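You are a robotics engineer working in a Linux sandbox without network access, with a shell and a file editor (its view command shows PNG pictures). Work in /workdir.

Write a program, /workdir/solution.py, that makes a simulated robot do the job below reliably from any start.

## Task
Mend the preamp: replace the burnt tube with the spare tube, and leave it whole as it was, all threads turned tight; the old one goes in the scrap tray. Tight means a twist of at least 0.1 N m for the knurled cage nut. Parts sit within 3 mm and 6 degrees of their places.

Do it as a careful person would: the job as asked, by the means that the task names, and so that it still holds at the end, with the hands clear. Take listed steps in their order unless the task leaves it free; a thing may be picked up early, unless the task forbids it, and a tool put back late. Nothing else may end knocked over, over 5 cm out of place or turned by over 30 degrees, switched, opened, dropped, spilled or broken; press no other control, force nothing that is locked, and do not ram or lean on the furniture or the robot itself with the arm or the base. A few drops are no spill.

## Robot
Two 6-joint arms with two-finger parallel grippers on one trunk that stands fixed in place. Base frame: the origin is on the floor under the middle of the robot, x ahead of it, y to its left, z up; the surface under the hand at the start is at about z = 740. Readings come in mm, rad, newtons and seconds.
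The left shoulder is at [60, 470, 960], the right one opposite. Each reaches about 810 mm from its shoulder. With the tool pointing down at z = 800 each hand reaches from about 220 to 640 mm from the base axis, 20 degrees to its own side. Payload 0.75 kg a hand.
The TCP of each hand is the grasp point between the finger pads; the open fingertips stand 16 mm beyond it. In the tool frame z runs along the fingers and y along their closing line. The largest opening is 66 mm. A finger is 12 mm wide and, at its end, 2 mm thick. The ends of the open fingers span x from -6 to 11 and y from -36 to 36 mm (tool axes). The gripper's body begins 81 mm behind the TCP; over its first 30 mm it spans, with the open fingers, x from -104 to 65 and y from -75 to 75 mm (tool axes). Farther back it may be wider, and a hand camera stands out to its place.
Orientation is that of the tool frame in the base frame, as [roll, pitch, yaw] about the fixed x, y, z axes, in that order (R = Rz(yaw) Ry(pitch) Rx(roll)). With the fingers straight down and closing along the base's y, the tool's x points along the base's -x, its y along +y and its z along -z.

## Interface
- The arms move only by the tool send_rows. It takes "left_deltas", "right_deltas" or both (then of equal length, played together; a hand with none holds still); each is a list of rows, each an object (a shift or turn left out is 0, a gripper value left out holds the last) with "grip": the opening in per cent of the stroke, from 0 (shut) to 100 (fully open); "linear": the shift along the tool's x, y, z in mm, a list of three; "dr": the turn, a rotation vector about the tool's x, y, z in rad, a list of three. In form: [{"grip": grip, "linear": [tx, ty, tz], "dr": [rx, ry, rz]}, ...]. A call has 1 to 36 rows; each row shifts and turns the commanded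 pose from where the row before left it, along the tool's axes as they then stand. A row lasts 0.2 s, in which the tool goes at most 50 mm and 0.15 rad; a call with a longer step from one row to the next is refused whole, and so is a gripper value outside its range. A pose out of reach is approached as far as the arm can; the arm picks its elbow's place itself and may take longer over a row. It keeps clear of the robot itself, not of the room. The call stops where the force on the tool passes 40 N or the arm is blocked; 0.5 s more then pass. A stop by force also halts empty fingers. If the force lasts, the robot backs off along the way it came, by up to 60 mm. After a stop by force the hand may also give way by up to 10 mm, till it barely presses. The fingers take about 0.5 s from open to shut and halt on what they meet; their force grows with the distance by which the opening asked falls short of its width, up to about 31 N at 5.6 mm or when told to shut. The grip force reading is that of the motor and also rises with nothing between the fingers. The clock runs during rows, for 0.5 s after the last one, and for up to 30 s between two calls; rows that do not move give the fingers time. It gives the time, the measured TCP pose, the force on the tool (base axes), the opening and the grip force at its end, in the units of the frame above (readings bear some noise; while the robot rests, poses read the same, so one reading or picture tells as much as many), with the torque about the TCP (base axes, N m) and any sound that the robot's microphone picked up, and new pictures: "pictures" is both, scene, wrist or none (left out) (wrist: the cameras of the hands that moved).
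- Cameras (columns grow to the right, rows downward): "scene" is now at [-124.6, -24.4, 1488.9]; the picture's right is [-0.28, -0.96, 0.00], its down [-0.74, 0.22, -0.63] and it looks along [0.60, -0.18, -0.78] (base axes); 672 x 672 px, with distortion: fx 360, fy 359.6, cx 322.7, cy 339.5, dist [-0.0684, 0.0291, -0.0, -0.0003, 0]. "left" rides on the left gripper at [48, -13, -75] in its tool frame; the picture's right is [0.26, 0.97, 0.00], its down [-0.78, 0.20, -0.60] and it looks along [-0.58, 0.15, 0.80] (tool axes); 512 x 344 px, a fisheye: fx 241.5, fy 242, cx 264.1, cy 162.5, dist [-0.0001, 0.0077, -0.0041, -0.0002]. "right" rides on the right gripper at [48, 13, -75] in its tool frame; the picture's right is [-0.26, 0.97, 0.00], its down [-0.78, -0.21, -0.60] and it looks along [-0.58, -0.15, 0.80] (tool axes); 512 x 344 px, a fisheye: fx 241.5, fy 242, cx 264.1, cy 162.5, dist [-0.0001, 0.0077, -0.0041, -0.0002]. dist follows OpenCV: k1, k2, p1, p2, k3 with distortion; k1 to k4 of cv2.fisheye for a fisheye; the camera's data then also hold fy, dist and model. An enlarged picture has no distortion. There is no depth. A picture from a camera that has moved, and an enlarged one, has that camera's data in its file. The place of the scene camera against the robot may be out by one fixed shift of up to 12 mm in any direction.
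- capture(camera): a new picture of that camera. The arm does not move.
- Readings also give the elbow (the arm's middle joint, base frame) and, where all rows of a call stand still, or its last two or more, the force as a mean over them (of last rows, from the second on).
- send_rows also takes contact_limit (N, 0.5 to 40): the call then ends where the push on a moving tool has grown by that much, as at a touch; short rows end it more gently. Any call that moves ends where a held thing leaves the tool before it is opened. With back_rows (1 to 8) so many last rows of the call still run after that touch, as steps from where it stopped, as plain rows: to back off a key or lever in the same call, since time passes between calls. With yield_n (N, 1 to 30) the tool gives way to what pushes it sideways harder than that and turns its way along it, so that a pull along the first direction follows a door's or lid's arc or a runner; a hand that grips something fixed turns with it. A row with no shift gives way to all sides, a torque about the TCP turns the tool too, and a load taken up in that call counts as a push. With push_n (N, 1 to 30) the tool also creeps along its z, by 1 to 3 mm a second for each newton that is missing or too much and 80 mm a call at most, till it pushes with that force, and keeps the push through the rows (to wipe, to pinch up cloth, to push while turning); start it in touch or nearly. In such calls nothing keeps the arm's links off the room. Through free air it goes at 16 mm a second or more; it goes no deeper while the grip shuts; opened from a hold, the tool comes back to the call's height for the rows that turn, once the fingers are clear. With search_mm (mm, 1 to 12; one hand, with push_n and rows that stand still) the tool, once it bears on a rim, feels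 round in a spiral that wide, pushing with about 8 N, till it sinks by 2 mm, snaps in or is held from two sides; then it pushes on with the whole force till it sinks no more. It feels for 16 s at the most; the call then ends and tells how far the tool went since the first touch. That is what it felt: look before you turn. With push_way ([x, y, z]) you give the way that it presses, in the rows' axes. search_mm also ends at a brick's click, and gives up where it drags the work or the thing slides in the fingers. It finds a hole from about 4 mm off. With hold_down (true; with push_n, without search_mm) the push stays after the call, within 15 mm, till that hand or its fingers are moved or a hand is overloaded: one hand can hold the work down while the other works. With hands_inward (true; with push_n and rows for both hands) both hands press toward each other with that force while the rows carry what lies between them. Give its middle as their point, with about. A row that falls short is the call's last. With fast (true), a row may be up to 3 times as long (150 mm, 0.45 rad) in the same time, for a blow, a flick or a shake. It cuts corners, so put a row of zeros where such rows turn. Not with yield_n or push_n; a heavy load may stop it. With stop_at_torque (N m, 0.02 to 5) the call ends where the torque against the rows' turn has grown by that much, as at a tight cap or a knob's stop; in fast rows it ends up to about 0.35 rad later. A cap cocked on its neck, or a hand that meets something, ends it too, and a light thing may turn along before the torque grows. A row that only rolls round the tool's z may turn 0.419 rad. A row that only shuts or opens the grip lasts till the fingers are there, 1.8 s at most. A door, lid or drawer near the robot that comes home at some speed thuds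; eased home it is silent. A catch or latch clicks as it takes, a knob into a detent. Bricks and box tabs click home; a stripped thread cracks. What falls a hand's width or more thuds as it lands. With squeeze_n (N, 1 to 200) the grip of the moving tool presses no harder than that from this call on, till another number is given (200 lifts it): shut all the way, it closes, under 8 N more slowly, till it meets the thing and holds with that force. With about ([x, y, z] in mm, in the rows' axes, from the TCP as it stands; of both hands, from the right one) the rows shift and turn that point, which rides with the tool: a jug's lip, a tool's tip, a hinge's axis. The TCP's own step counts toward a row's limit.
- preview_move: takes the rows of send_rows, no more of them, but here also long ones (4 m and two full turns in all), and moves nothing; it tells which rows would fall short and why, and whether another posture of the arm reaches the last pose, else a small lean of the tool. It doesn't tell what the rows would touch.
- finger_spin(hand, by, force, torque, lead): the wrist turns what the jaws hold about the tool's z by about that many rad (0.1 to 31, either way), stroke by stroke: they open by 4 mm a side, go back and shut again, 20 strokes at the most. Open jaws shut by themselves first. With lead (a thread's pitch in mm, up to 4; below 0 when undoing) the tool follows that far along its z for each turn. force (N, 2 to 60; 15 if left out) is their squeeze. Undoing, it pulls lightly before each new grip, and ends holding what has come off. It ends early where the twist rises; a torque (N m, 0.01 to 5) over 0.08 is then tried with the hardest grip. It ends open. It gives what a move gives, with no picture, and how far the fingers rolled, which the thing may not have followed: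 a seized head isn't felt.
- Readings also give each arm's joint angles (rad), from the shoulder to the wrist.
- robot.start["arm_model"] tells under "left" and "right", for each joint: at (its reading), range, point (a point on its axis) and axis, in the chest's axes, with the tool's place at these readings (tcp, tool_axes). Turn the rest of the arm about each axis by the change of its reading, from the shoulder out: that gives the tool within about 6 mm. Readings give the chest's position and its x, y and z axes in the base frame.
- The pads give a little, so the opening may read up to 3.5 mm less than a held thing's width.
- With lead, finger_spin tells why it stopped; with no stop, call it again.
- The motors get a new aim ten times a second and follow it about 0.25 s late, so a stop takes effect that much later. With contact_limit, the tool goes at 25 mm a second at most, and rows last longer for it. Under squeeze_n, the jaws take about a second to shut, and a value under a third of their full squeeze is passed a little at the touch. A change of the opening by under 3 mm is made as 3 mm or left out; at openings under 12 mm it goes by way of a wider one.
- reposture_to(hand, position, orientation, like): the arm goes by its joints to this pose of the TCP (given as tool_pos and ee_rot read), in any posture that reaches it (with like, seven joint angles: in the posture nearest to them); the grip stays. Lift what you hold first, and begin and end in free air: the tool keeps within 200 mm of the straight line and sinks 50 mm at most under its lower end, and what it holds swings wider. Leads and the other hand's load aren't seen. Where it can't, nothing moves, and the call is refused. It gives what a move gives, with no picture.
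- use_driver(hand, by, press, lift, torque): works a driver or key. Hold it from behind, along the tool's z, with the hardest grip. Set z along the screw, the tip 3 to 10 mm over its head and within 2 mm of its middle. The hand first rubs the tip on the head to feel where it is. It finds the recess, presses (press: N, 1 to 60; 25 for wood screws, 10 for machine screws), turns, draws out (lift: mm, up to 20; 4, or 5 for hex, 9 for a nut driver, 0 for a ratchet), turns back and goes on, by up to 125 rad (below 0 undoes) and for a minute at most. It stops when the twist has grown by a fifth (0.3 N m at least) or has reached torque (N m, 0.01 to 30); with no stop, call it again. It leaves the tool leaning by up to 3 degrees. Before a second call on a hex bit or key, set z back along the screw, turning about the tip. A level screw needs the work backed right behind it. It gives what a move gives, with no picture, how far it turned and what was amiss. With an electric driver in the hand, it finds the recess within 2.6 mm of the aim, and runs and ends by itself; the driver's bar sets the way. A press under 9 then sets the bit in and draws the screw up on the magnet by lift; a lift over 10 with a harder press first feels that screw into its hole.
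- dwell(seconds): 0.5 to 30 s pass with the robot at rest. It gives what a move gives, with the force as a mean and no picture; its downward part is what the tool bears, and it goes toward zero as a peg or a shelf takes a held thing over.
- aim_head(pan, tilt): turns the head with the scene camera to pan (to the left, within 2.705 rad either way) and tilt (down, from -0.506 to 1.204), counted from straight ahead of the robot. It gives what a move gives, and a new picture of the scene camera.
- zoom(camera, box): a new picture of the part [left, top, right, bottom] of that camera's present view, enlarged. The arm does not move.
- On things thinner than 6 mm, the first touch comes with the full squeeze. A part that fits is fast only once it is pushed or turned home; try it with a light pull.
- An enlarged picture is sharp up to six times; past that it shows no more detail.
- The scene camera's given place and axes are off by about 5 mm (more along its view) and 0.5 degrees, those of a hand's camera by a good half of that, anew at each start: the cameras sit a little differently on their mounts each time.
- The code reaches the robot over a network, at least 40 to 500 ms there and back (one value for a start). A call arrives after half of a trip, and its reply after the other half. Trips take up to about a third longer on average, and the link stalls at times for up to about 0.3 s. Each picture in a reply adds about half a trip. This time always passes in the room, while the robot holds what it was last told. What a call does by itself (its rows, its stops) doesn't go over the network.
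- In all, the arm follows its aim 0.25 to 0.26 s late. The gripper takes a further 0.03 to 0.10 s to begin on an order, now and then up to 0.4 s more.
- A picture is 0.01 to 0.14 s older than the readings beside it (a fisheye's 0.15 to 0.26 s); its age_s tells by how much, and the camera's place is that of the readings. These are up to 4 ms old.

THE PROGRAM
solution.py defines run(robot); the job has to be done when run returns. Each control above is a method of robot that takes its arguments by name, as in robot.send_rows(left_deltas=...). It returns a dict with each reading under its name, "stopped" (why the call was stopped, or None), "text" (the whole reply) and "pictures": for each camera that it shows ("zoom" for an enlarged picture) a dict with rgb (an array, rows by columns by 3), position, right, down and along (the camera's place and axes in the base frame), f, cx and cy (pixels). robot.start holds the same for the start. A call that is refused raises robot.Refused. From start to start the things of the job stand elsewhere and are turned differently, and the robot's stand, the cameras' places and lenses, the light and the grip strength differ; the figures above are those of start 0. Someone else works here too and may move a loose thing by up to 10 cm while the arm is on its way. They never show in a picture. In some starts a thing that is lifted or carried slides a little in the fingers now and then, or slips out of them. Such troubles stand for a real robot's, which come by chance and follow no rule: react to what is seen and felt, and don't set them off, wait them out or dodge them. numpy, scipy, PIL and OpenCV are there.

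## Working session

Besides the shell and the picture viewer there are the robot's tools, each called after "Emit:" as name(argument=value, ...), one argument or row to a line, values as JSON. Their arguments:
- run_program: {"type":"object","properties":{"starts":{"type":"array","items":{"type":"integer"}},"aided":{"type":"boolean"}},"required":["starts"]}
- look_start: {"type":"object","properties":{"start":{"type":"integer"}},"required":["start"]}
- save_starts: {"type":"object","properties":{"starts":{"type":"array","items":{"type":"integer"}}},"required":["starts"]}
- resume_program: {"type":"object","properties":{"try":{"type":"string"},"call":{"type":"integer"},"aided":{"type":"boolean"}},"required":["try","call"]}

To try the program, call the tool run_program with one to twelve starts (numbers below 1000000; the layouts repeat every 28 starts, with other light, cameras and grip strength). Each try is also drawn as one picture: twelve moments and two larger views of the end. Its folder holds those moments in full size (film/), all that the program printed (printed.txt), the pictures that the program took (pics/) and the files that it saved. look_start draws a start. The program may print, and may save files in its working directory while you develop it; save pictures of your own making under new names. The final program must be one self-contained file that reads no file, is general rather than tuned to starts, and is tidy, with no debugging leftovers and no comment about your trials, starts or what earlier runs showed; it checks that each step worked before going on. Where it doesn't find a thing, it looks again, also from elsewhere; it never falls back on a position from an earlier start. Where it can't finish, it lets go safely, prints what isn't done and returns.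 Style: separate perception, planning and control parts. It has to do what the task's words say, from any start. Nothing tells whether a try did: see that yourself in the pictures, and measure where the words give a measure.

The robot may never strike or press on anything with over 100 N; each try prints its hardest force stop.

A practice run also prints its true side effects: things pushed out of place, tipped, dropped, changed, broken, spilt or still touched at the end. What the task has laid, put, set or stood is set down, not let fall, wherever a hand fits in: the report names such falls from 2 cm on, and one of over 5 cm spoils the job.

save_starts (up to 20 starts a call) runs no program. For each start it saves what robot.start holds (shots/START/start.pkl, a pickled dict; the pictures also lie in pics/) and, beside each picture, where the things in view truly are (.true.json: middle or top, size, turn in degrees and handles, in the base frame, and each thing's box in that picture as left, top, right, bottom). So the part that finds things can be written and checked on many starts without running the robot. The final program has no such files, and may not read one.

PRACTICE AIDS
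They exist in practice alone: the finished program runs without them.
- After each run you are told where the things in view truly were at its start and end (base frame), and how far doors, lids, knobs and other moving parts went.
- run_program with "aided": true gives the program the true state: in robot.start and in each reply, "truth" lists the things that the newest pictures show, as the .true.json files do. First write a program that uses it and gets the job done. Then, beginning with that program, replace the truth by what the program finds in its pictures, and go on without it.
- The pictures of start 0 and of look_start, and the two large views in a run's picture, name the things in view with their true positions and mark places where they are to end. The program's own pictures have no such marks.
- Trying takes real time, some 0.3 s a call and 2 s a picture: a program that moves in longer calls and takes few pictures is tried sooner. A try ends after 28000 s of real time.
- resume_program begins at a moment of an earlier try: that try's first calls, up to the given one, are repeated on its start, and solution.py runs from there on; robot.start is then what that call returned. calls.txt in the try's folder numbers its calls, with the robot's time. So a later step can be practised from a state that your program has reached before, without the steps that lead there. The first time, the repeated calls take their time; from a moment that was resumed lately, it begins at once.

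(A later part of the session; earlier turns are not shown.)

```bash
cd /workdir && cat src/f_job.py
```

```text
# ======================================================================
# Control: the moves that the job is made of
# ======================================================================

WRIST_END, NUT_IN_HAND, AWKWARD = 2.8, np.array([0.7, 0, 11.0]), 3.5


class Worker:
    def __init__(self, robot):
        self.link = Link(robot)
        self.hands = [Hand(self.link, side) for side in ("left", "right")]
        self.bench = Bench(self.link, self.hands)

    # ---- getting about

    @staticmethod
    def home_of(hand):
        return upright((250, 550 * hand.sign, 1080), 0)

    def at_home(self, hand):
        return norm(hand.miss(self.home_of(hand))[:3]) < 40

    def travel(self, hand, goal):
        """Takes the hand to goal round all known things, the other hand having gone out of its way."""
        for other in self.hands:
            if other is not hand and not self.at_home(other):
                self.go(other, self.home_of(other))
        self.go(hand, goal)

    def go(self, hand, goal):
        obstacles, pace = self.bench.obstacles(), 26.0 if hand.held else 40.0
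        for _ in range(3):
            if hand.follow(plan_route(hand, goal, obstacles, pace)):
                return
            if self.link.reply["stopped"]:
                break
        raise Setback(f"the {hand.side} arm was stopped on its way: {self.link.reply['stopped']}")

    def withdraw(self):
        for hand in self.hands:
            if not self.at_home(hand):
                self.go(hand, self.home_of(hand))

    # ---- finding things

    def find_preamp(self):
        self.withdraw()
        for pan, tilt in ((0.25, 0.95), (0.0, 0.85), (0.4, 1.05), (-0.3, 1.0)):
            self.link.call("aim_head", pan=pan, tilt=tilt)
            if self.bench.find_preamp():
                return
        raise Setback("the preamp was not found")

    def calibrate(self, hand):
        """Measures the hand's camera against its fingers, and the arm against the preamp."""
        bench = self.bench
        for station in mount_poses(hand, bench.free, bench.obstacles())[:4]:
            self.travel(hand, station)
            if hand.find_mount():
                break
        else:
            raise Setback(f"the {hand.side} camera does not see its fingers")
        sightings = 0
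        for back, height, yaw in ((40, 270, 0), (40, 240, -60), (80, 290, -30), (60, 260, 40)):
            self.travel(hand, upright(carry(bench.preamp.frame, (-back, 60 * hand.sign, height)),
                                      yaw * DEG * hand.sign))
            sightings += bench.bearings(hand)
            if sightings == 2:
                return
        raise Setback(f"the {hand.side} camera does not see the preamp")

    def look_from_above(self, point):
        """Takes a free hand to where its camera sees round a point; gives that hand, or None."""
        station = lookout([hand for hand in self.hands if not hand.held], point, self.bench.obstacles())
        if station:
            station[0].grip(STROKE)
            self.travel(*station)
        return station and station[0]

    def look_round(self, part, point):
        """Looks for a fallen part round a point, from one side after another; tells whether it was found."""
        bench, point = self.bench, np.r_[point[:2], TABLE + 50]
        self.withdraw()
        sightings = [bench.sighting(bench.scene_view(point + lattice((-120, 120), (-130, 130), (-50, 90), 300)),
                                    part, bench.arms())]
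        for offset in ((20, 0, 0), (-80, 0, 0), (60, 80, 0), (60, -80, 0)):
            hand = self.look_from_above(point + offset)
            if hand:
                view = hand.view()
                slack = 1.5 if norm(point - bench.preamp.middle) < 250 and bench.bearings(hand, view) else 5.0
                sightings.insert(0, bench.sighting(view, part, [hand.fingers(3)], slack))
                if len(sightings) > 2 and isinstance(part, Nut) and bench.find_fallen(part, sightings, point, 0.4):
                    sightings[0] = bench.sighting(hand.close_view(part.corners, 2.5), part, [hand.fingers(3)], slack)
                if len(sightings) > 2 and bench.find_fallen(part, sightings, point):
                    return True
        return False

    def look_in_tray(self, tube):
        """Looks into the tray from one side and then another; tells whether the tube lies in it."""
        for offset in (0, -70):
            hand = self.look_from_above(self.bench.tray.middle + X * offset)
            if hand and self.bench.find_in_tray(hand, tube):
                return True
        return False

    def find_fallen(self, part):
        """Looks for a part where it fell; a nut or the bar, which may lie on its side, also where its colour shows."""
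        bench, point = self.bench, part.last[:3, 3]
        if (part in bench.tubes and bench.tray.known and norm(point - bench.tray.middle) < 200
                and self.look_in_tray(part)):
            part.fallen = False
            return
        if (part.topples or bench.over_seat(part)) and self.look_round(part, point):
            return
        if part.topples:
            self.withdraw()
            if any(self.look_round(part, hint) for hint in bench.hints(part)):
                return
        if part.known:
            part.lose()
        part.fallen = False

    def find(self, thing):
        """Makes sure of a thing's place: by the scene camera, else by the hands' cameras from several sides."""
        bench = self.bench
        if thing.fallen:
            self.find_fallen(thing)
        bench.survey()
        if thing.place is None and not all(map(self.at_home, self.hands)):
            self.withdraw()
            bench.survey()
        near = bench.preamp.middle * Y if thing.last is None else thing.last[:3, 3]
        points = lattice((200, 560), (-260, 580), TABLE, 210)
        for point in sorted(points, key=lambda point: norm((point - near)[:2]))[:8]:
            hand = None if thing.known else self.look_from_above(point)
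            if hand:
                bench.scan(hand, thing, point)
        if not thing.known:
            thing.fallen = thing.tumbled
            raise Setback(f"the {thing.name} was not found")

    def sight(self, hand, thing):
        """Looks at a thing from where the hand is, before it comes nearer."""
        bench = self.bench
        if bench.preamp in (thing, thing.bearer) and not thing.askew:
            if not bench.bearings(hand):
                raise Setback("the preamp is not where it was")
        elif not (bench.locate_askew if thing.askew else bench.locate)(hand, thing):
            thing.lose(fallen=thing.askew)
            raise Setback(f"the {thing.name} is not where it was")

    def look(self, hand):
        """Measures the held thing against the fingers and the hand against the preamp."""
        self.bench.measure_hold(hand)
        self.sight(hand, self.bench.preamp)

    # ---- taking and putting

    def reach(self, hand, thing, grasp):
        """Brings the open fingers round a thing, looking as they come."""
        hand.grip(thing.opening)
        self.travel(hand, shifted(thing.frame @ grasp, Z * 55))
        self.sight(hand, thing)
        self.close_in(hand, thing, grasp)

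    def close_in(self, hand, thing, grasp):
        for _ in range(2):
            hand.glide(shifted(thing.frame @ grasp, Z * 27), pace=10)
            self.sight(hand, thing)
            hand.glide(thing.frame @ grasp, pace=5)
            if hand.miss(thing.frame @ grasp)[2] > -5.5:
                hand.settle(thing.frame @ grasp, across=0.9, height=1.2, tilt=0.02, tries=3)
                return
            thing.doubt = self.bench.preamp.doubt = 3.0
        raise Setback(f"the fingers do not get round the {thing.name}")

    def clasp(self, hand, thing):
        hand.relax(grip_row(0), squeeze_n=thing.squeeze)
        self.check_grip(hand, thing)

    @staticmethod
    def check_grip(hand, thing):
        if abs(hand.opening - thing.width) > 3.5:
            if thing.askew or thing.bearer is None:
                thing.lose(fallen=thing.askew or bool(thing.topples))
            raise Setback(f"the {thing.name} is not between the fingers")

    @staticmethod
    def comes_free(hand, forces, proof=np.inf):
        """Pulls upwards with these forces in turn; where the thing stays, the hand goes back to where it was.

        It stays, too, once the pull reads as proof (N): what gives then is the pads' hold on it.
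        """
        start = hand.frame
        for force in forces:
            for _ in range(3):
                rise = hand.press(force * Z)
                if hand.position[2] > start[2, 3] + 11:
                    return True
                if rise < 1.5 or -hand.force[2] > proof:
                    break
            if -hand.force[2] > proof:
                break
        hand.glide(start, pace=4)
        return False

    def take(self, thing, plan):
        hand, preamp = plan.hand, self.bench.preamp
        rise, plugged = thing.rise if thing.bearer else 45.0, isinstance(thing, Tube) and thing.bearer is preamp
        self.reach(hand, thing, plan.turn @ plan.grasp)
        start = clear = thing.frame @ plan.turn @ plan.grasp
        if isinstance(thing, Cage) and thing.askew:
            clear = shifted(preamp.frame @ thing.seat, Z * (thing.place - thing.seat)[2, 3]) @ plan.grasp
        self.clasp(hand, thing)
        offset = (inv(hand.frame) @ start)[:3, 3] * [1, 0, 1]
        if plugged and not self.comes_free(hand, (4, 7, 10, 14, 18)):
            raise Setback("the tube does not come out of its socket")
        hand.held, thing.bearer, thing.place = thing, hand, pose(offset) @ inv(plan.grasp)
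        thing.doubt, thing.seated, thing.askew = 3.0 if thing.askew else 1.5, False, False
        hand.glide(shifted(start, Z * 12), shifted(clear, Z * rise), pace=8)
        self.bench.measure_hold(hand)

    def parking(self, thing):
        bench = self.bench
        places = parking_places(thing, bench.free, bench.obstacles(thing, bench.trunk), bench.preamp.middle)
        return places + tilted(thing, places, thing.topples if thing.askew or thing.bearer in self.hands else ())

    def best_for(self, hand, places):
        """The best of the places for the held thing as it is held, or None."""
        return places.best(hand, inv(hand.held.place), hand.held.opening, self.bench.obstacles())[1]

    def fetch(self, thing, goals, hands):
        """Takes a thing up in a grip that suits one of the goals, by way of a handier spot on the table if need be."""
        if thing.bearer in self.hands:
            if thing.bearer in hands and self.best_for(thing.bearer, goals) is not None:
                return thing.bearer
            self.set_down(thing.bearer, self.parking(thing))
            self.find(thing)
        obstacles = self.bench.obstacles(thing)
        plan = plan_carry(hands, thing, goals, obstacles)
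        if plan is None or plan.cost > AWKWARD and thing.bearer is None:
            places = relay_places(hands, thing, self.parking(thing), goals, obstacles)
            relay = plan_carry(self.hands, thing, places, obstacles)
            if relay and (plan is None or relay.cost < 1.5 * plan.cost):
                self.take(thing, relay)
                self.set_down(relay.hand, places)
                if not thing.known:
                    self.find(thing)
                plan = plan_carry(hands, thing, goals, obstacles)
        if plan is None:
            raise Setback(f"no hand can carry the {thing.name}")
        self.take(thing, plan)
        return plan.hand

    def release(self, hand, bearer):
        thing, hand.held = hand.held, None
        thing.hand_to(bearer)
        hand.relax(grip_row(thing.opening), {})
        hand.glide(shifted(hand.frame, 40 * (-hand.frame[:3, 2] if thing.on_edge else Z)), pace=12)

    def set_down(self, hand, places, vessel=None):
        """Sets the held thing down at the best place, on the table or in a vessel, and lets go once it bears."""
        thing = hand.held
        for lift in (0, 5, 11):
            goal = self.best_for(hand, Options(shifted(places.frames, Z * lift), places.costs))
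            if goal is not None:
                break
        else:
            raise Setback(f"there is no place for the {thing.name}")
        self.travel(hand, shifted(goal @ inv(thing.place), Z * 45))
        self.bench.measure_hold(hand)
        if vessel:
            place = inv(vessel.frame) @ goal
            self.sight(hand, vessel)
            goal = vessel.frame @ place
            hand.glide(shifted(goal @ inv(thing.place), Z * 35), pace=8)
        tool = goal @ inv(thing.place)
        hand.glide(shifted(tool, Z * 9), pace=8)
        hand.glide(shifted(tool, -Z * (2 + lift / 2)), pace=3, push=-Z * (thing.weight + 0.7), rest=1)
        if hand.miss(tool)[2] < -8:
            raise Setback(f"something is in the way of the {thing.name}")
        self.release(hand, vessel)
        if thing.topples and thing.frame[2, 2] < np.cos(12 * DEG):
            thing.lose(fallen=True)
        elif not vessel:
            thing.lay(thing.spot)
            thing.doubt = 3.0

    def seat(self, hand, places):
        """Lowers the held part into its seat on the preamp and presses it home."""
        part, preamp, goal = hand.held, self.bench.preamp, self.best_for(hand, places)
        if goal is None:
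            raise Setback(f"the {part.name} cannot be put in as it is held")
        place = inv(preamp.frame) @ goal

        def tool(height, aside=0 * Z):
            return shifted(preamp.frame @ place, Z * height + aside) @ inv(part.place)

        def amiss():
            return carry(part.frame, Z * part.lead) - carry(preamp.frame @ place, Z * part.lead)

        self.travel(hand, tool(part.rise))
        self.look(hand)
        if isinstance(part, Cage):
            hand.settle(tool(part.rise), across=1.0, height=3, tilt=0.012, tries=3)
        for _ in range(4):
            hand.glide(tool(part.entry + 6), pace=7)
            self.look(hand)
            hand.settle(tool(part.entry + 4), carry(part.place, Z * part.lead),
                        across=0.5, height=2, tilt=0.008, tries=5)
            self.link.sounds, part.doubt = "", 2.0
            hand.glide(tool(part.entry - 8), pace=2.5, rest=1)
            if amiss()[2] > part.entry - 5:
                hand.feel_in()
            if amiss()[2] < part.entry - 4:
                hand.glide(tool(0, amiss() * [1, 1, 0]), pace=2.5, rest=1)
                if self.press_home(hand, place) or self.swing_in(hand, place) and self.press_home(hand, place):
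                    break
        else:
            raise Setback(f"the {part.name} does not go home")
        self.release(hand, preamp)
        part.place, preamp.doubt = place, 1.5
        self.check_seat(hand, part)

    def press_home(self, hand, place):
        """Presses the held part down; a tube is home when it snaps in, any other part when it is seen to be down."""
        part = hand.held
        for force in part.presses:
            if "snap" not in self.link.sounds:
                hand.press(-force * Z)
        hand.relax({})
        if isinstance(part, Tube):
            return "snap" in self.link.sounds
        self.look(hand)
        amiss = twist_between(self.bench.preamp.frame @ place, part.frame)
        return amiss[2] < 4 and norm(amiss[3:]) < 0.04

    def swing_in(self, hand, place):
        """Where just one end of the held part is on its post, swings the other across its own; tells whether it did."""
        part, seat = hand.held, self.bench.preamp.frame @ place
        holes = [(0, side * POST_Y, part.lead) for side in (-1, 1)]
        low, high = sorted(carry(part.frame, holes), key=lambda hole: hole[2])
        if isinstance(part, Tube) or high[2] - low[2] < 0.6 * part.entry:
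            return False
        start, askew = hand.frame, twist_between(seat, part.frame)[5]
        hand.glide(*(twist_pose(np.r_[0, 0, -sink, 0, 0, swing - askew], low) @ start
                     for sink, swing in ((1, 0), (2, -0.025), (3, 0.025), (4, 0))), pace=1.2, push=-2 * Z)
        hand.glide(shifted(hand.frame, Z * (seat[2, 3] - part.frame[2, 3])), pace=2.5, rest=1)
        return True

    def check_seat(self, hand, part):
        amiss = self.bench.measure_seat(hand, part)
        part.seated = amiss is None or (max(norm(amiss[:2]), amiss[2]) < 4 and norm(amiss[3:]) < 0.05)
        if not part.seated:
            part.put(twist_pose(amiss, part.middle) @ part.frame)
            part.askew = True
            raise Setback(f"the {part.name} does not sit in its place")

    # ---- the nuts

    def over_post(self, hand, nut, height, wrist, point=NUT_IN_HAND):
        """The tool with this point of it on the nut's post and its last joint at wrist, as upright as it can be."""
        goal = carry(self.bench.preamp.frame, (*nut.seat[:2, 3], height))
        tool = upright(goal, 0)
        for _ in range(4):
            tool = hand.within_reach(shifted(tool, goal - carry(tool, point)))
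            tool = tool @ flat(0 * Z, hand.sign * hand.model.postures(tool[None])[0, 5] - wrist)
        return shifted(tool, goal - carry(tool, point))

    def hand_for(self, nut):
        spot = carry(self.bench.preamp.frame, nut.seat[:3, 3])
        return min(self.hands, key=lambda hand: norm(spot - hand.kinematics.shoulder))

    def grip_on_post(self, hand, nut, wrist):
        """The tool round a nut on its post, with the fingertips clear of the cage however it leans."""
        lean = norm(self.over_post(hand, nut, NUT_FOOT, wrist)[:2, 2])
        return self.over_post(hand, nut, NUT_FOOT + max(6 + 0.45 * (nut.place[2, 3] - NUT_FOOT), 5.6 + 14 * lean),
                              wrist)

    def regrip(self, hand, nut, wrist):
        """Shuts the fingers on a nut on its post with the last joint at wrist, from afar or after a stroke.

        The wrist turns back above the nut, where the open fingers cannot catch in the cage.
        """
        grip = self.grip_on_post(hand, nut, wrist)
        if norm(hand.miss(grip)[:3]) > 15:
            self.reach(hand, nut, inv(nut.frame) @ grip)
        else:
            hand.relax(grip_row(nut.opening))
            hand.lift(27, pace=8)
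            hand.roll(wrist - hand.wrist)
            self.bench.preamp.doubt = 1.5
            self.close_in(hand, nut, inv(nut.frame) @ grip)
        hand.settle(self.grip_on_post(hand, nut, wrist), NUT_IN_HAND, across=0.8, height=1.4, tilt=0.03)
        self.clasp(hand, nut)

    @staticmethod
    def count_turn(nut, angle):
        nut.place[2, 3] = np.clip(nut.place[2, 3] + PITCH * angle / (2 * np.pi), NUT_FOOT, NUT_FOOT + THREAD)

    def unscrew(self, nut):
        """Turns a nut off its post and lifts it clear."""
        hand, nut.seated = self.hand_for(nut), False
        for _ in range(12):
            self.regrip(hand, nut, -WRIST_END)
            start, grasp = hand.wrist, inv(nut.frame) @ hand.frame
            hand.roll(WRIST_END - start)
            self.check_grip(hand, nut)
            self.count_turn(nut, hand.wrist - start)
            if nut.place[2, 3] > NUT_FOOT + THREAD - 0.2 and self.comes_free(hand, (3, 4, 5.5)):
                break
        else:
            raise Setback(f"the {nut.name} does not come off")
        hand.held, nut.bearer, nut.place = nut, hand, inv(upright(Z * grasp[2, 3], 0))
        nut.doubt = 2.0
        hand.lift(25, pace=10)
        self.bench.measure_hold(hand)

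    @staticmethod
    def held_true(nut):
        """Tells whether a held nut can be turned about its own axis, with the fingertips clear of the cage."""
        foot = nut.place[:3, 3]
        return 13.0 < foot[2] < 21 and abs(foot[0] - NUT_IN_HAND[0]) < 2.8 and -nut.place[2, 2] > np.cos(0.14)

    def screw_on(self, hand):
        """Sets the held nut on its post and turns it till its thread holds against a pull."""
        nut = hand.held

        def tool(foot):
            return self.over_post(hand, nut, foot, WRIST_END, carry(nut.place, 0 * Z))

        self.travel(hand, tool(POST_TOP + 28))
        self.look(hand)
        for push in (5, 6.5, 8, 8):
            hand.glide(tool(POST_TOP + 6), pace=7)
            self.look(hand)
            if nut.wrong_way_up or not self.held_true(nut):
                break
            hand.settle(tool(POST_TOP + 3), carry(nut.place, 0 * Z), across=0.4, height=1.5, tilt=0.02)
            hand.glide(tool(NUT_FOOT + THREAD - 2), pace=2, rest=1)
            start = hand.position
            hand.press(-push * Z)
            if hand.miss(tool(NUT_FOOT + THREAD))[2] < 5.5:
                nut.misses += 1
                for _ in range(3):
                    if hand.wrist > 1 - WRIST_END and norm((hand.position - start)[:2]) < 5:
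                        hand.roll(-WRIST_END - hand.wrist, pace=0.25, push=-push * Z, stop_at_torque=0.2)
            if not self.comes_free(hand, (3, 4.5), proof=15.5):
                hand.held, nut.bearer, nut.place = None, self.bench.preamp, shifted(nut.seat, Z * (THREAD - 0.9))
                nut.misses = 0
                return
            hand.roll(WRIST_END - hand.wrist)
            self.bench.preamp.doubt = 2.0
        self.set_down(hand, self.parking(nut))
        raise Setback(f"the thread of the {nut.name} does not take")

    def turn_over(self, nut):
        """Lays a nut on its side, and from there on its other face."""
        places = turning_places(self.hands, nut, self.parking(nut), self.bench.obstacles(nut))
        self.set_down(self.fetch(nut, places, self.hands), places)
        top = nut.last[:3, 2]
        self.find(nut)
        if nut.askew:
            nut.put(nut.frame @ nut.turned(Y * np.pi * (nut.frame[:3, 2] @ top > 0)))
            places = self.parking(nut)
            self.set_down(self.fetch(nut, places, self.hands), places)
        nut.misses = 0

    def tighten(self, nut):
        """Runs a nut down in strokes; the last bit goes in small steps."""
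        hand = self.hand_for(nut)
        for _ in range(12):
            self.regrip(hand, nut, WRIST_END)
            start = hand.wrist
            run = min(2 * np.pi * (nut.place[2, 3] - NUT_FOOT) / PITCH - 2.0, start + WRIST_END)
            if run > 0.3:
                hand.roll(-run, pace=0.35, stop_at_torque=0.08)
            tight = self.wind_up(hand, nut)
            self.count_turn(nut, hand.wrist - start)
            if tight and self.stays_tight(hand, nut):
                break
        else:
            nut.place, nut.misses = shifted(nut.seat, Z * THREAD), 3
            raise Setback(f"the {nut.name} does not come tight")
        hand.relax(grip_row(nut.opening), {})
        hand.lift(40, pace=12)
        nut.place, self.bench.preamp.doubt = nut.seat.copy(), 1.5
        amiss = self.bench.measure_seat(hand, nut)
        nut.seated = amiss is None or amiss[2] < 2.2
        if not nut.seated:
            nut.place = shifted(nut.seat, Z * THREAD)
            raise Setback(f"the {nut.name} has jammed on its thread")

    def stays_tight(self, hand, nut):
        """Tells whether a fresh grip meets the twist of a tight nut again."""
        self.regrip(hand, nut, min(hand.wrist + 1.2, WRIST_END))
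        twists = []
        while len(twists) < 5 and max(twists, default=0) < 0.24:
            twists.append(hand.wind(-0.15))
        return twists[-1] >= 0.24 or np.median(twists[-3:]) > 0.16

    def wind_up(self, hand, nut):
        """Turns on in small steps to the end of the stroke; tells whether the twist is that of a tight nut."""
        twists = [0.0, 0.0]
        while hand.wrist > 0.2 - WRIST_END and len(twists) < 32:
            self.check_grip(hand, nut)
            twists.append(hand.wind(-0.2))
            if min(twists[-3:]) > 0.12 or min(twists[-2:]) > 0.17:
                return True
        return False
```

```bash
cd /workdir && cat src/g_job.py
```

```text
# ======================================================================
# Control: the job, step by step
# ======================================================================

TRIES_PER_STEP = 12


class Job(Worker):
    """Picks each step from where the parts are, so that it can go on after any setback."""

    def __init__(self, robot):
        super().__init__(robot)
        self.uncalibrated, self.burnt = list(self.hands), None

    def steps_left(self):
        """What remains to be done, in its order: each step's name, its method and that method's arguments."""
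        bench, steps = self.bench, []
        if self.uncalibrated:
            steps.append(("find the things on the bench", self.orient))
        steps += [(f"find where the {part.name} fell", self.find, part) for part in bench.movable if part.fallen]
        in_the_way = [part for part in (*bench.nuts, bench.cage, bench.bar)
                      if part.askew or not bench.spare.seated and (part.bearer is not None or not part.known)]
        in_the_way.sort(key=lambda part: part.askew and part.middle[2] < TABLE + 85)
        steps += [(f"take the {part.name} off", self.remove, part) for part in in_the_way]
        if self.burnt is None or self.burnt.bearer is not bench.tray:
            steps.append(("lay the burnt tube in the scrap tray", self.scrap))
        for part in (bench.spare, bench.bar, bench.cage):
            if steps or not part.seated:
                steps.append((f"fit the {part.name}", self.fit, part))
        opened = bool(steps)
        return steps + [(f"screw the {nut.name} tight", self.fasten, nut)
                        for nut in bench.nuts[::-1] if opened or not nut.seated]

    def orient(self):
        bench = self.bench
        self.find_preamp()
        bench.find_leaflet()
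        bench.survey()
        bench.preamp.doubt = 0.2
        while self.uncalibrated:
            self.calibrate(self.uncalibrated[0])
            self.uncalibrated.pop(0)
        for thing in (bench.spare, bench.tray):
            if thing.place is None:
                self.find(thing)

    def remove(self, part):
        if not part.known:
            return self.find(part)
        if isinstance(part, Nut) and part.bearer is self.bench.preamp and not part.askew:
            self.unscrew(part)
        self.bench.survey()
        places = self.parking(part)
        self.set_down(self.fetch(part, places, self.hands), places)

    def scrap(self):
        bench = self.bench
        if self.burnt is None:
            self.withdraw()
            self.burnt = bench.burnt_tube()
            if self.burnt is None:
                raise Setback("the burnt tube cannot be told from the others")
            self.burnt.see_as_burnt()
            bench.spare.seat = self.burnt.seat
        self.find(bench.tray)
        if self.burnt.place is None:
            self.find(self.burnt)
        places = tray_places(bench.tray)
        self.set_down(self.fetch(self.burnt, places, self.hands), places, bench.tray)
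        if not self.look_in_tray(self.burnt):
            self.burnt.lose(fallen=True)
            raise Setback("the burnt tube does not show in the tray")

    def fit(self, part):
        self.find(part)
        places = likenesses(part, self.bench.preamp.frame @ part.seat, part.rise, fitting=True)
        self.seat(self.fetch(part, places, self.hands), places)

    def fasten(self, nut):
        if nut.bearer is self.bench.preamp and nut.place[2, 3] > NUT_FOOT + THREAD - 0.2:
            self.unscrew(nut)
        if nut.wrong_way_up:
            self.find(nut)
            self.turn_over(nut)
        if nut.bearer is not self.bench.preamp:
            self.find(nut)
            places = self.parking(nut)
            self.screw_on(self.fetch(nut, Options(places.frames, places.costs, fitting=True), [self.hand_for(nut)]))
        self.tighten(nut)

    def recover(self):
        """After a setback: lets go of what is not being carried, clears the view and looks at the preamp afresh."""
        bench = self.bench
        for hand in self.hands:
            if not hand.held and hand.squeeze > 5:
                hand.relax(grip_row(hand.opening + 11), {})
        if bench.cage.fallen and bench.over_seat(bench.cage):
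            bench.cage.bearer, bench.cage.place, bench.cage.askew = bench.preamp, shifted(bench.cage.seat, 8 * Z), True
        self.find_preamp()
        bench.preamp.doubt = 3.0

    def work(self):
        """Takes the steps one by one. Whatever cuts a step short, the next begins with a fresh look."""
        failures, shaken = [], False
        while self.steps_left():
            name, step, *arguments = self.steps_left()[0]
            if failures.count(name) == TRIES_PER_STEP:
                return
            try:
                if shaken:
                    self.recover()
                shaken = False
                step(*arguments)
            except Exception as setback:
                print(f"Setback while trying to {name}: {setback}.")
                failures.append(name)
                shaken = True

    def leave(self):
        """Sets down whatever is still held and takes the hands away."""
        for hand in self.hands:
            try:
                if hand.held:
                    self.set_down(hand, self.parking(hand.held))
                elif hand.squeeze > 5:
                    hand.relax(grip_row(hand.opening + 11), {})
                if not self.at_home(hand):
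                    self.go(hand, self.home_of(hand))
            except Exception as setback:
                print(f"The {hand.side} hand is not clear: {setback}.")


def run(robot):
    job = Job(robot)
    job.work()
    job.leave()
    left = [name for name, *_ in job.steps_left()]
    print("Not done: " + "; ".join(left) + "." if left else "The preamp is mended.")
```

```bash
cd /workdir && cat src/d_hand.py
```

```text
# ======================================================================
# Control: one arm with its gripper and camera
# ======================================================================

STROKE = 66.0
STIFFNESS = np.array([110.0, 120.0, 220.0, 42.0, 60.0, 14.0])
SELF_STEERING = {"push_n", "yield_n"}
STRETCH = np.array([0, -0.5, 1, 0, -0.5, 0])
ROLL = np.eye(6)[5]


class Link:
    """The line to the robot; it hands each reply's readings to both hands."""

    def __init__(self, robot):
        self.robot, self.reply, self.hands, self.moving, self.sounds = robot, robot.start, [], False, ""

    def call(self, control, **arguments):
        """Pictures are older than the readings beside them, so the arms come to rest before one is taken."""
        if self.moving and control in ("capture", "zoom"):
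            self.call("dwell", seconds=0.5)
        self.moving = control in ("send_rows", "aim_head")
        try:
            reply = getattr(self.robot, control)(**arguments)
        except self.robot.Refused as refusal:
            raise Setback(f"the robot refused {control}: {refusal}") from refusal
        if "left_tool_pos" in reply:
            self.reply = reply
            self.sounds += "".join(line for line in reply["text"].splitlines() if line.startswith("heard"))
            for hand in self.hands:
                hand.read(reply)
        return reply


class Arm:
    """Moves one soft arm. Each motor's aim is led ahead of its joint by what friction and load take."""

    def __init__(self, link, side):
        self.link, self.side, self.sign = link, side, 1 if side == "left" else -1
        start = link.reply
        chest = pose(start["chest position"], from_axes(start["chest axes"]))
        self.kinematics = Kinematics(link.robot.start["arm_model"][side], chest)
        self.model = ArmModel(self.kinematics)
        self.joints, self.held = None, None
        self.read(start)
        self.aim = self.felt_aim()
        link.hands.append(self)

    def read(self, reply):
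        turn = Rotation.from_euler("xyz", reply[self.side + "_ee_rot"]).as_matrix()
        told = pose(reply[self.side + "_tool_pos"], turn)
        joints = np.array(reply[self.side + "_joint angles"], float)[JOINTS]
        scale = np.array([6, 6, 6, 900, 900, 900.0])
        slope = self.kinematics.jacobian(joints) * scale[:, None]
        miss = twist_between(self.kinematics.forward(joints), told) * scale
        joints += np.linalg.solve(slope.T @ slope + 1500.0 ** 2 * np.eye(6), slope.T @ miss)
        if self.joints is not None:
            self.model.moved(norm((joints - self.joints) * [500, 500, 330, 200, 200, 100]))
        self.joints = joints
        self.opening = float(reply[self.side + "_grip_width"])
        self.squeeze = float(reply[self.side + "_grip_force"])
        self.force = np.array(reply[self.side + "_wrist_force"], float)
        self.torque = np.array(reply[self.side + "_ft_torque"], float)

    @property
    def frame(self):
        return self.model.tool(self.joints)

    @property
    def position(self):
        return self.frame[:3, 3]

    def miss(self, goal):
        return twist_between(self.frame, goal)

    def band(self, joints):
        """The leads at which each joint just moves backwards and forwards, with what the hand holds."""
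        return self.friction(joints) + (self.lead_for(joints, self.held.weight * Z) if self.held else 0)

    def friction(self, joints):
        points = self.kinematics.chain(joints)[1]
        reach = norm((points[4] - points[1])[:2])
        return np.array([[-3.5, -14 - 0.062 * reach, -12.5, -2.5, -5.5, -4], [2.5, -2.5, 2.5, 3.5, 3.5, 4]]) / 1000

    def felt_aim(self):
        """The motors' aim as their torques tell it."""
        _, points, axes = self.kinematics.chain(self.joints)
        torques = np.r_[(np.cross(points[4] - points[:3], self.force) * axes[:3]).sum(1) / 1000,
                        axes[3:] @ self.torque]
        return self.joints + self.friction(self.joints).mean(0) - (torques - [0, 0.7, 0.2, 0, 0, 0]) / STIFFNESS

    def within_reach(self, goal, elbow=ELBOW_LEAST):
        """The goal, leaned about the grasp point as far as is needed to keep the elbow bent."""
        shoulder, span = self.model.span(elbow)
        for _ in range(6):
            arm = carry(goal, -HAND_LENGTH * Z) - shoulder
            axis = np.cross(goal[:3, 2], unit(arm))
            if norm(arm) < span + 0.01 or norm(axis) < 0.2:
                break
            goal = twist_pose(np.r_[0, 0, 0, axis * (norm(arm) - span) / HAND_LENGTH / (axis @ axis)],
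                              goal[:3, 3]) @ goal
        return goal

    def solve(self, goal):
        """Motor angles that truly put the tool at goal, or None."""
        joints = self.model.joints_for(self.within_reach(goal))
        if joints is None:
            return None
        joints[5] = wrap(joints[5])
        limits = self.kinematics.limits
        return joints if ((joints > limits[:, 0] + 0.04) & (joints < limits[:, 1] - 0.04)).all() else None

    def rows(self, aims):
        """Rows through the aims, split where a step is too long for one."""
        rows, before = [], self.aim
        for aim in aims:
            step = twist_between(self.kinematics.forward(before), self.kinematics.forward(aim))
            only_rolls = np.abs(aim - before)[:5].max() < 1e-9
            count = int(max(norm(step[:3]) / 46, norm(step[3:]) / (0.41 if only_rolls else 0.143))) + 1
            frames = [self.kinematics.forward(before + (aim - before) * part / count) for part in range(count + 1)]
            for first, second in zip(frames, frames[1:]):
                step = inv(first) @ second
                row = {"linear": step[:3, 3].tolist(), "dr": rotvec(step[:3, :3]).tolist()}
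                rows.append({"dr": [0.0, 0.0, row["dr"][2]]} if only_rolls else row)
            before = aim
        return rows

    def send(self, rows, aim=None, **options):
        """Plays rows that end at aim; tells whether all of them ran."""
        whole = True
        for first in range(0, len(rows), 36):
            reply = self.link.call("send_rows", **{self.side + "_deltas": rows[first:first + 36]}, **options)
            if reply["stopped"] or "out of reach" in reply["text"]:
                whole = False
                break
        if not whole or SELF_STEERING & set(options):
            self.aim = self.felt_aim()
        elif aim is not None:
            self.aim = aim
        if self.held and not self.feels(self.held):
            self.held.lose(fallen=True)
            name, self.held = self.held.name, None
            raise Setback(f"the {name} has slipped out of the fingers")
        return whole

    def feels(self, thing):
        return self.opening > thing.width - 5

    def drive(self, aims, rest=0, **options):
        return self.send(self.rows(aims) + [{}] * rest, aims[-1], **options)

    def lead_for(self, joints, force):
        """The further lead that makes the tool push with force."""
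        return self.kinematics.jacobian(joints)[:3].T @ force / 1000 / STIFFNESS

    def follow(self, postures, push=None, rest=0, **options):
        """Takes the joints through the postures; with push (N) the tool is expected to touch something."""
        start, band = self.joints, self.band(self.joints)
        lead, before, aims = np.clip(self.aim - start, *band), start, []
        for joints in postures:
            way, band = joints - before, self.band(joints)
            lead = lead + np.clip(np.where(way > 0, band[1], band[0]) - lead, -30 * abs(way), 30 * abs(way))
            aims.append(joints + lead + (0 if push is None else self.lead_for(joints, push)))
            before = joints
        whole = self.drive(aims, rest, **options)
        if whole and push is None:
            self.forgive_stretch()
            arrived = (np.abs(self.joints - start) > 0.004) & (np.abs(lead - band).min(0) < 0.001)
            self.aim = self.aim + np.where(arrived, 0.5, 0) * (self.joints + lead - self.aim)
            self.aim = np.clip(self.aim, self.joints + band[0] - 0.012, self.joints + band[1] + 0.012)
        return whole

    def forgive_stretch(self):
        """The robot solves a nearly stretched arm loosely; the elbow shows by how much."""
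        lead, band = (self.aim - self.joints)[2], self.band(self.joints)[:, 2]
        self.aim = self.aim - STRETCH * (lead - np.clip(lead, *band))

    def line(self, goals, pace, start=None):
        """Postures along straight lines through the goals, at most pace mm apart."""
        postures = [self.joints if start is None else start]
        frame = self.model.tool(postures[0])
        for goal in goals:
            twist = twist_between(frame, goal)
            count = int(max(norm(twist[:3]) / pace, norm(twist[3:]) / min(0.12, pace / 150))) + 1
            for part in (np.arange(count) + 1) / count:
                joints = self.solve(twist_pose(twist * part, frame[:3, 3]) @ frame)
                if joints is None or np.abs(joints - postures[-1]).max() > 1.0:
                    raise Setback(f"the {self.side} hand cannot reach {goal[:3, 3].round()}")
                postures.append(joints)
            frame = goal
        return postures[1:]

    def glide(self, *goals, pace=20.0, **options):
        return self.follow(self.line(goals, pace), **options)

    def lift(self, height, pace):
        """Raises the tool, and again where the joints have stuck."""
        above = shifted(self.frame, Z * height)
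        for _ in range(3):
            self.glide(above, pace=pace)
            if self.miss(above)[2] < 0.4 * height:
                return
            self.relax()
        raise Setback(f"the {self.side} hand does not rise")

    def arc(self, start, end, pace):
        """Postures along a straight line in joint space."""
        frames = self.kinematics.skeletons(np.linspace(start, end, 13))[2]
        steps = np.array([twist_between(before, after) for before, after in zip(frames, frames[1:])])
        length = np.linalg.norm(steps[:, :3], axis=1).max() / pace
        turn = np.linalg.norm(steps[:, 3:], axis=1).max() / min(0.125, pace / 240)
        return list(np.linspace(start, end, int(12 * max(length, turn)) + 2)[1:])

    def press(self, force, rest=1, steps=2):
        """Pushes with about this force (N) beyond the friction; tells how far the tool gave way along it."""
        start, band = self.position, self.band(self.joints)
        lead = self.lead_for(self.joints, force)
        slack = band.mean(0) + np.clip(8 * lead, *(band - band.mean(0)))
        self.drive([self.joints + slack + lead * (i + 1) / steps for i in range(steps)], rest)
        return float((self.position - start) @ unit(force))

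    def feel_in(self):
        """Lets the held thing, which bears on a rim, feel round for the hole under a light push."""
        self.send([{}] * 3, push_n=3, search_mm=5, push_way=(-self.frame[2, :3]).tolist())

    def relax(self, *then, **options):
        """Aims at the middle of each joint's friction, where the arm neither pushes nor creeps, then plays rows."""
        aim = self.joints + self.band(self.joints).mean(0)
        return self.send(self.rows([aim]) + list(then), aim, **options)

    def correction(self, goal, point, tolerances):
        """What is amiss, and the step of the fewest and finest joints that mends it (None when all is well)."""
        across, height, tilt = tolerances
        weights = across / np.array([across, across, height, tilt, tilt, tilt])
        here, goal = carry(self.frame, point), self.within_reach(goal)
        miss = np.r_[carry(goal, point) - here, self.miss(goal)[3:]] * weights
        slope = self.kinematics.jacobian(self.joints)
        slope[:3] += np.cross(slope[3:].T, here - self.position).T
        slope *= weights[:, None]
        choices = [[3, 4, 5], [0, 3, 4, 5], [0, 1, 3, 4, 5], [0, 2, 3, 4, 5], [0, 1, 2, 3, 4, 5]]
        stretched = self.joints[2] < ELBOW_LEAST - 0.08 and norm(miss[3:]) < 3 * across
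        if max(norm(miss[:2]), abs(miss[2]), 0 if stretched else norm(miss[3:])) < across:
            return miss / weights, None
        for used in choices[:3] if stretched else choices:
            step = np.zeros(6)
            step[used] = np.linalg.solve(slope[:, used].T @ slope[:, used] + 9 * np.eye(len(used)),
                                         slope[:, used].T @ miss)
            if norm(miss - slope @ step) < 0.7 * across:
                break
        return miss / weights, step

    def settle(self, goal, point=0 * Z, across=0.5, height=1.2, tilt=0.012, tries=7):
        """Brings a point of the tool to where goal has it; the last millimetres are the wrist's."""
        for attempt in range(tries + 1):
            lenience = 1 if attempt < tries - 1 else 3
            miss, step = self.correction(goal, point, (across, height * lenience, tilt * lenience))
            if step is None or attempt == tries:
                return miss
            start, band = self.joints, self.band(self.joints)
            moving = np.abs(step) > 0.0008
            lead = np.where(moving, np.where(step > 0, band[1], band[0]), band.mean(0))
            if self.drive([start + step * moving + lead], rest=1):
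                self.forgive_stretch()
                self.aim = self.aim + np.where(moving, 0.6, 0) * np.clip(self.joints + lead - self.aim, -0.012, 0.012)

    @property
    def wrist(self):
        """The last joint's angle, counted anticlockwise as seen from behind the hand."""
        return self.sign * self.joints[5]

    def roll(self, angle, pace=0.41, push=0 * Z, **options):
        """Turns the last joint alone, all others relaxed but for the push."""
        relaxed = self.joints + self.band(self.joints).mean(0) + self.lead_for(self.joints, push)
        count = int(abs(angle) / pace) + 1
        return self.drive([relaxed + ROLL * self.sign * angle * i / count for i in range(count + 1)], **options)

    def wind(self, angle):
        """Turns the last joint on by a small angle; tells the twist (N m) that it then meets."""
        self.drive([self.aim + ROLL * self.sign * angle], rest=2)
        return float(np.sign(angle) * self.torque @ self.kinematics.forward(self.joints)[:3, 2])


def grip_row(opening):
    return {"grip": float(np.clip(100 * opening / STROKE, 0, 100))}


class Hand(Arm):
    """An arm with its fingers and its camera."""

    def __init__(self, link, side):
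        super().__init__(link, side)
        picture = link.call("capture", camera=side)["pictures"][side]
        self.lens = View(picture)
        self.mount = inv(self.kinematics.forward(self.joints)) @ self.lens.frame

    def grip(self, opening, rest=0, **options):
        return self.send([grip_row(opening)] + [{}] * rest, **options)

    def fingers(self, margin=1.5):
        return finger_solids(self.opening, margin=margin), self.frame

    def view(self, box=None, finest=np.inf):
        if box is None:
            view = View(self.link.call("capture", camera=self.side)["pictures"][self.side])
        else:
            view = View(self.link.call("zoom", camera=self.side, box=list(box))["pictures"]["zoom"], finest)
        view.frame = self.frame @ self.mount
        return view

    def close_view(self, points, grain=4.0):
        """An enlarged picture of these points (grain pixels a mm at most), or the plain one where they fill it."""
        self.lens.frame = self.frame @ self.mount
        return self.view(self.lens.box_round(points, 24, 110), grain * norm(points.mean(0) - self.lens.eye))

    def find_mount(self, openings=(66, 24)):
        """Measures where the camera sits against the fingertips."""
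        views = []
        for opening in openings:
            self.grip(opening, rest=1)
            views.append((self.view((150, 50, 380, 204)), self.opening))
        spread, supports = np.array([2.5, 2.5, 2.5, 0.005, 0.005, 0.005]), []
        doubt, pivot = np.diag(spread ** 2), self.mount[:3, 3].copy()
        for view, opening in views:
            view.frame = self.mount
            bodies = [(finger_solids(opening, BLACK), np.eye(4))]
            start = None if supports else search_picture(view, bodies, [], 12 * Z, 36)
            fit = fit_edges(view, bodies, [], pivot, doubt, (24, 14, 8, 5, 3), start=start)
            supports.append(fit.support)
            if fit.holds(0.6):
                self.mount, doubt = inv(fit.motion) @ self.mount, fit.covariance
        return min(supports) >= 0.6

    def register(self, view, landmarks, others, pivot, slacks, least=40, widest=54, support=0.45):
        """Corrects the arm's model by where the landmarks show in its camera's view.

        slacks are how far they may have moved on the table (mm), tried in turn till they fit well. The
        result is their share of the correction, or None where the picture does not show them.
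        """
        slope, arm_doubt = self.model.doubt(self.joints, pivot)
        others, best = [*others, self.fingers(2.5)], None
        for slack in slacks:
            own = np.diag(np.square([slack, slack, 0, 0, 0, min(slack / 50, 0.15)]))
            doubt = arm_doubt + own
            blur = view.focal[0] * np.sqrt(np.trace(doubt[:3, :3])) / norm(pivot - view.eye)
            rolls = (-0.07, -0.035, 0, 0.035, 0.07) if doubt[5, 5] > 0.02 ** 2 else (0,)
            start = (search_picture(view, landmarks, others, pivot, min(widest, 3 * blur), rolls)
                     if min(widest, blur) > 5 else None)
            fit = fit_edges(view, landmarks, others, pivot, doubt, (12, 8, 5, 3), start=start)
            if best is None or fit.merit > 1.12 * best[0].merit:
                best = fit, own, doubt
            if fit.holds(0.6, least):
                break
        fit, own, doubt = best
        if not fit.holds(support, least):
            return None
        self.model.learn(slope, doubt, -fit.twist, fit.covariance)
        view.frame = self.frame @ self.mount
        return twist_pose(own @ np.linalg.solve(doubt, fit.twist), pivot)

    def outline(self):
        """Rough solids of the whole arm, for what it hides from the scene camera."""
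        (elbow,), (wrist,), _ = self.model.skeletons(self.joints[None])
        bodies = [([Box((-35, 35), (-65, 65), (-80, 20), UNKNOWN), Box((-40, 70), (-85, 85), (-110, -65), UNKNOWN),
                    Box((-125, 45), (-45, 45), (-235, -88), UNKNOWN)], self.frame)]
        for start, end in ((self.kinematics.shoulder, elbow), (elbow, wrist)):
            turn = Rotation.align_vectors([unit(end - start)], [Z])[0].as_matrix()
            bodies.append(([Cylinder(0, 0, 55, (-40, norm(end - start) + 30), UNKNOWN)], pose(start, turn)))
        return bodies
```

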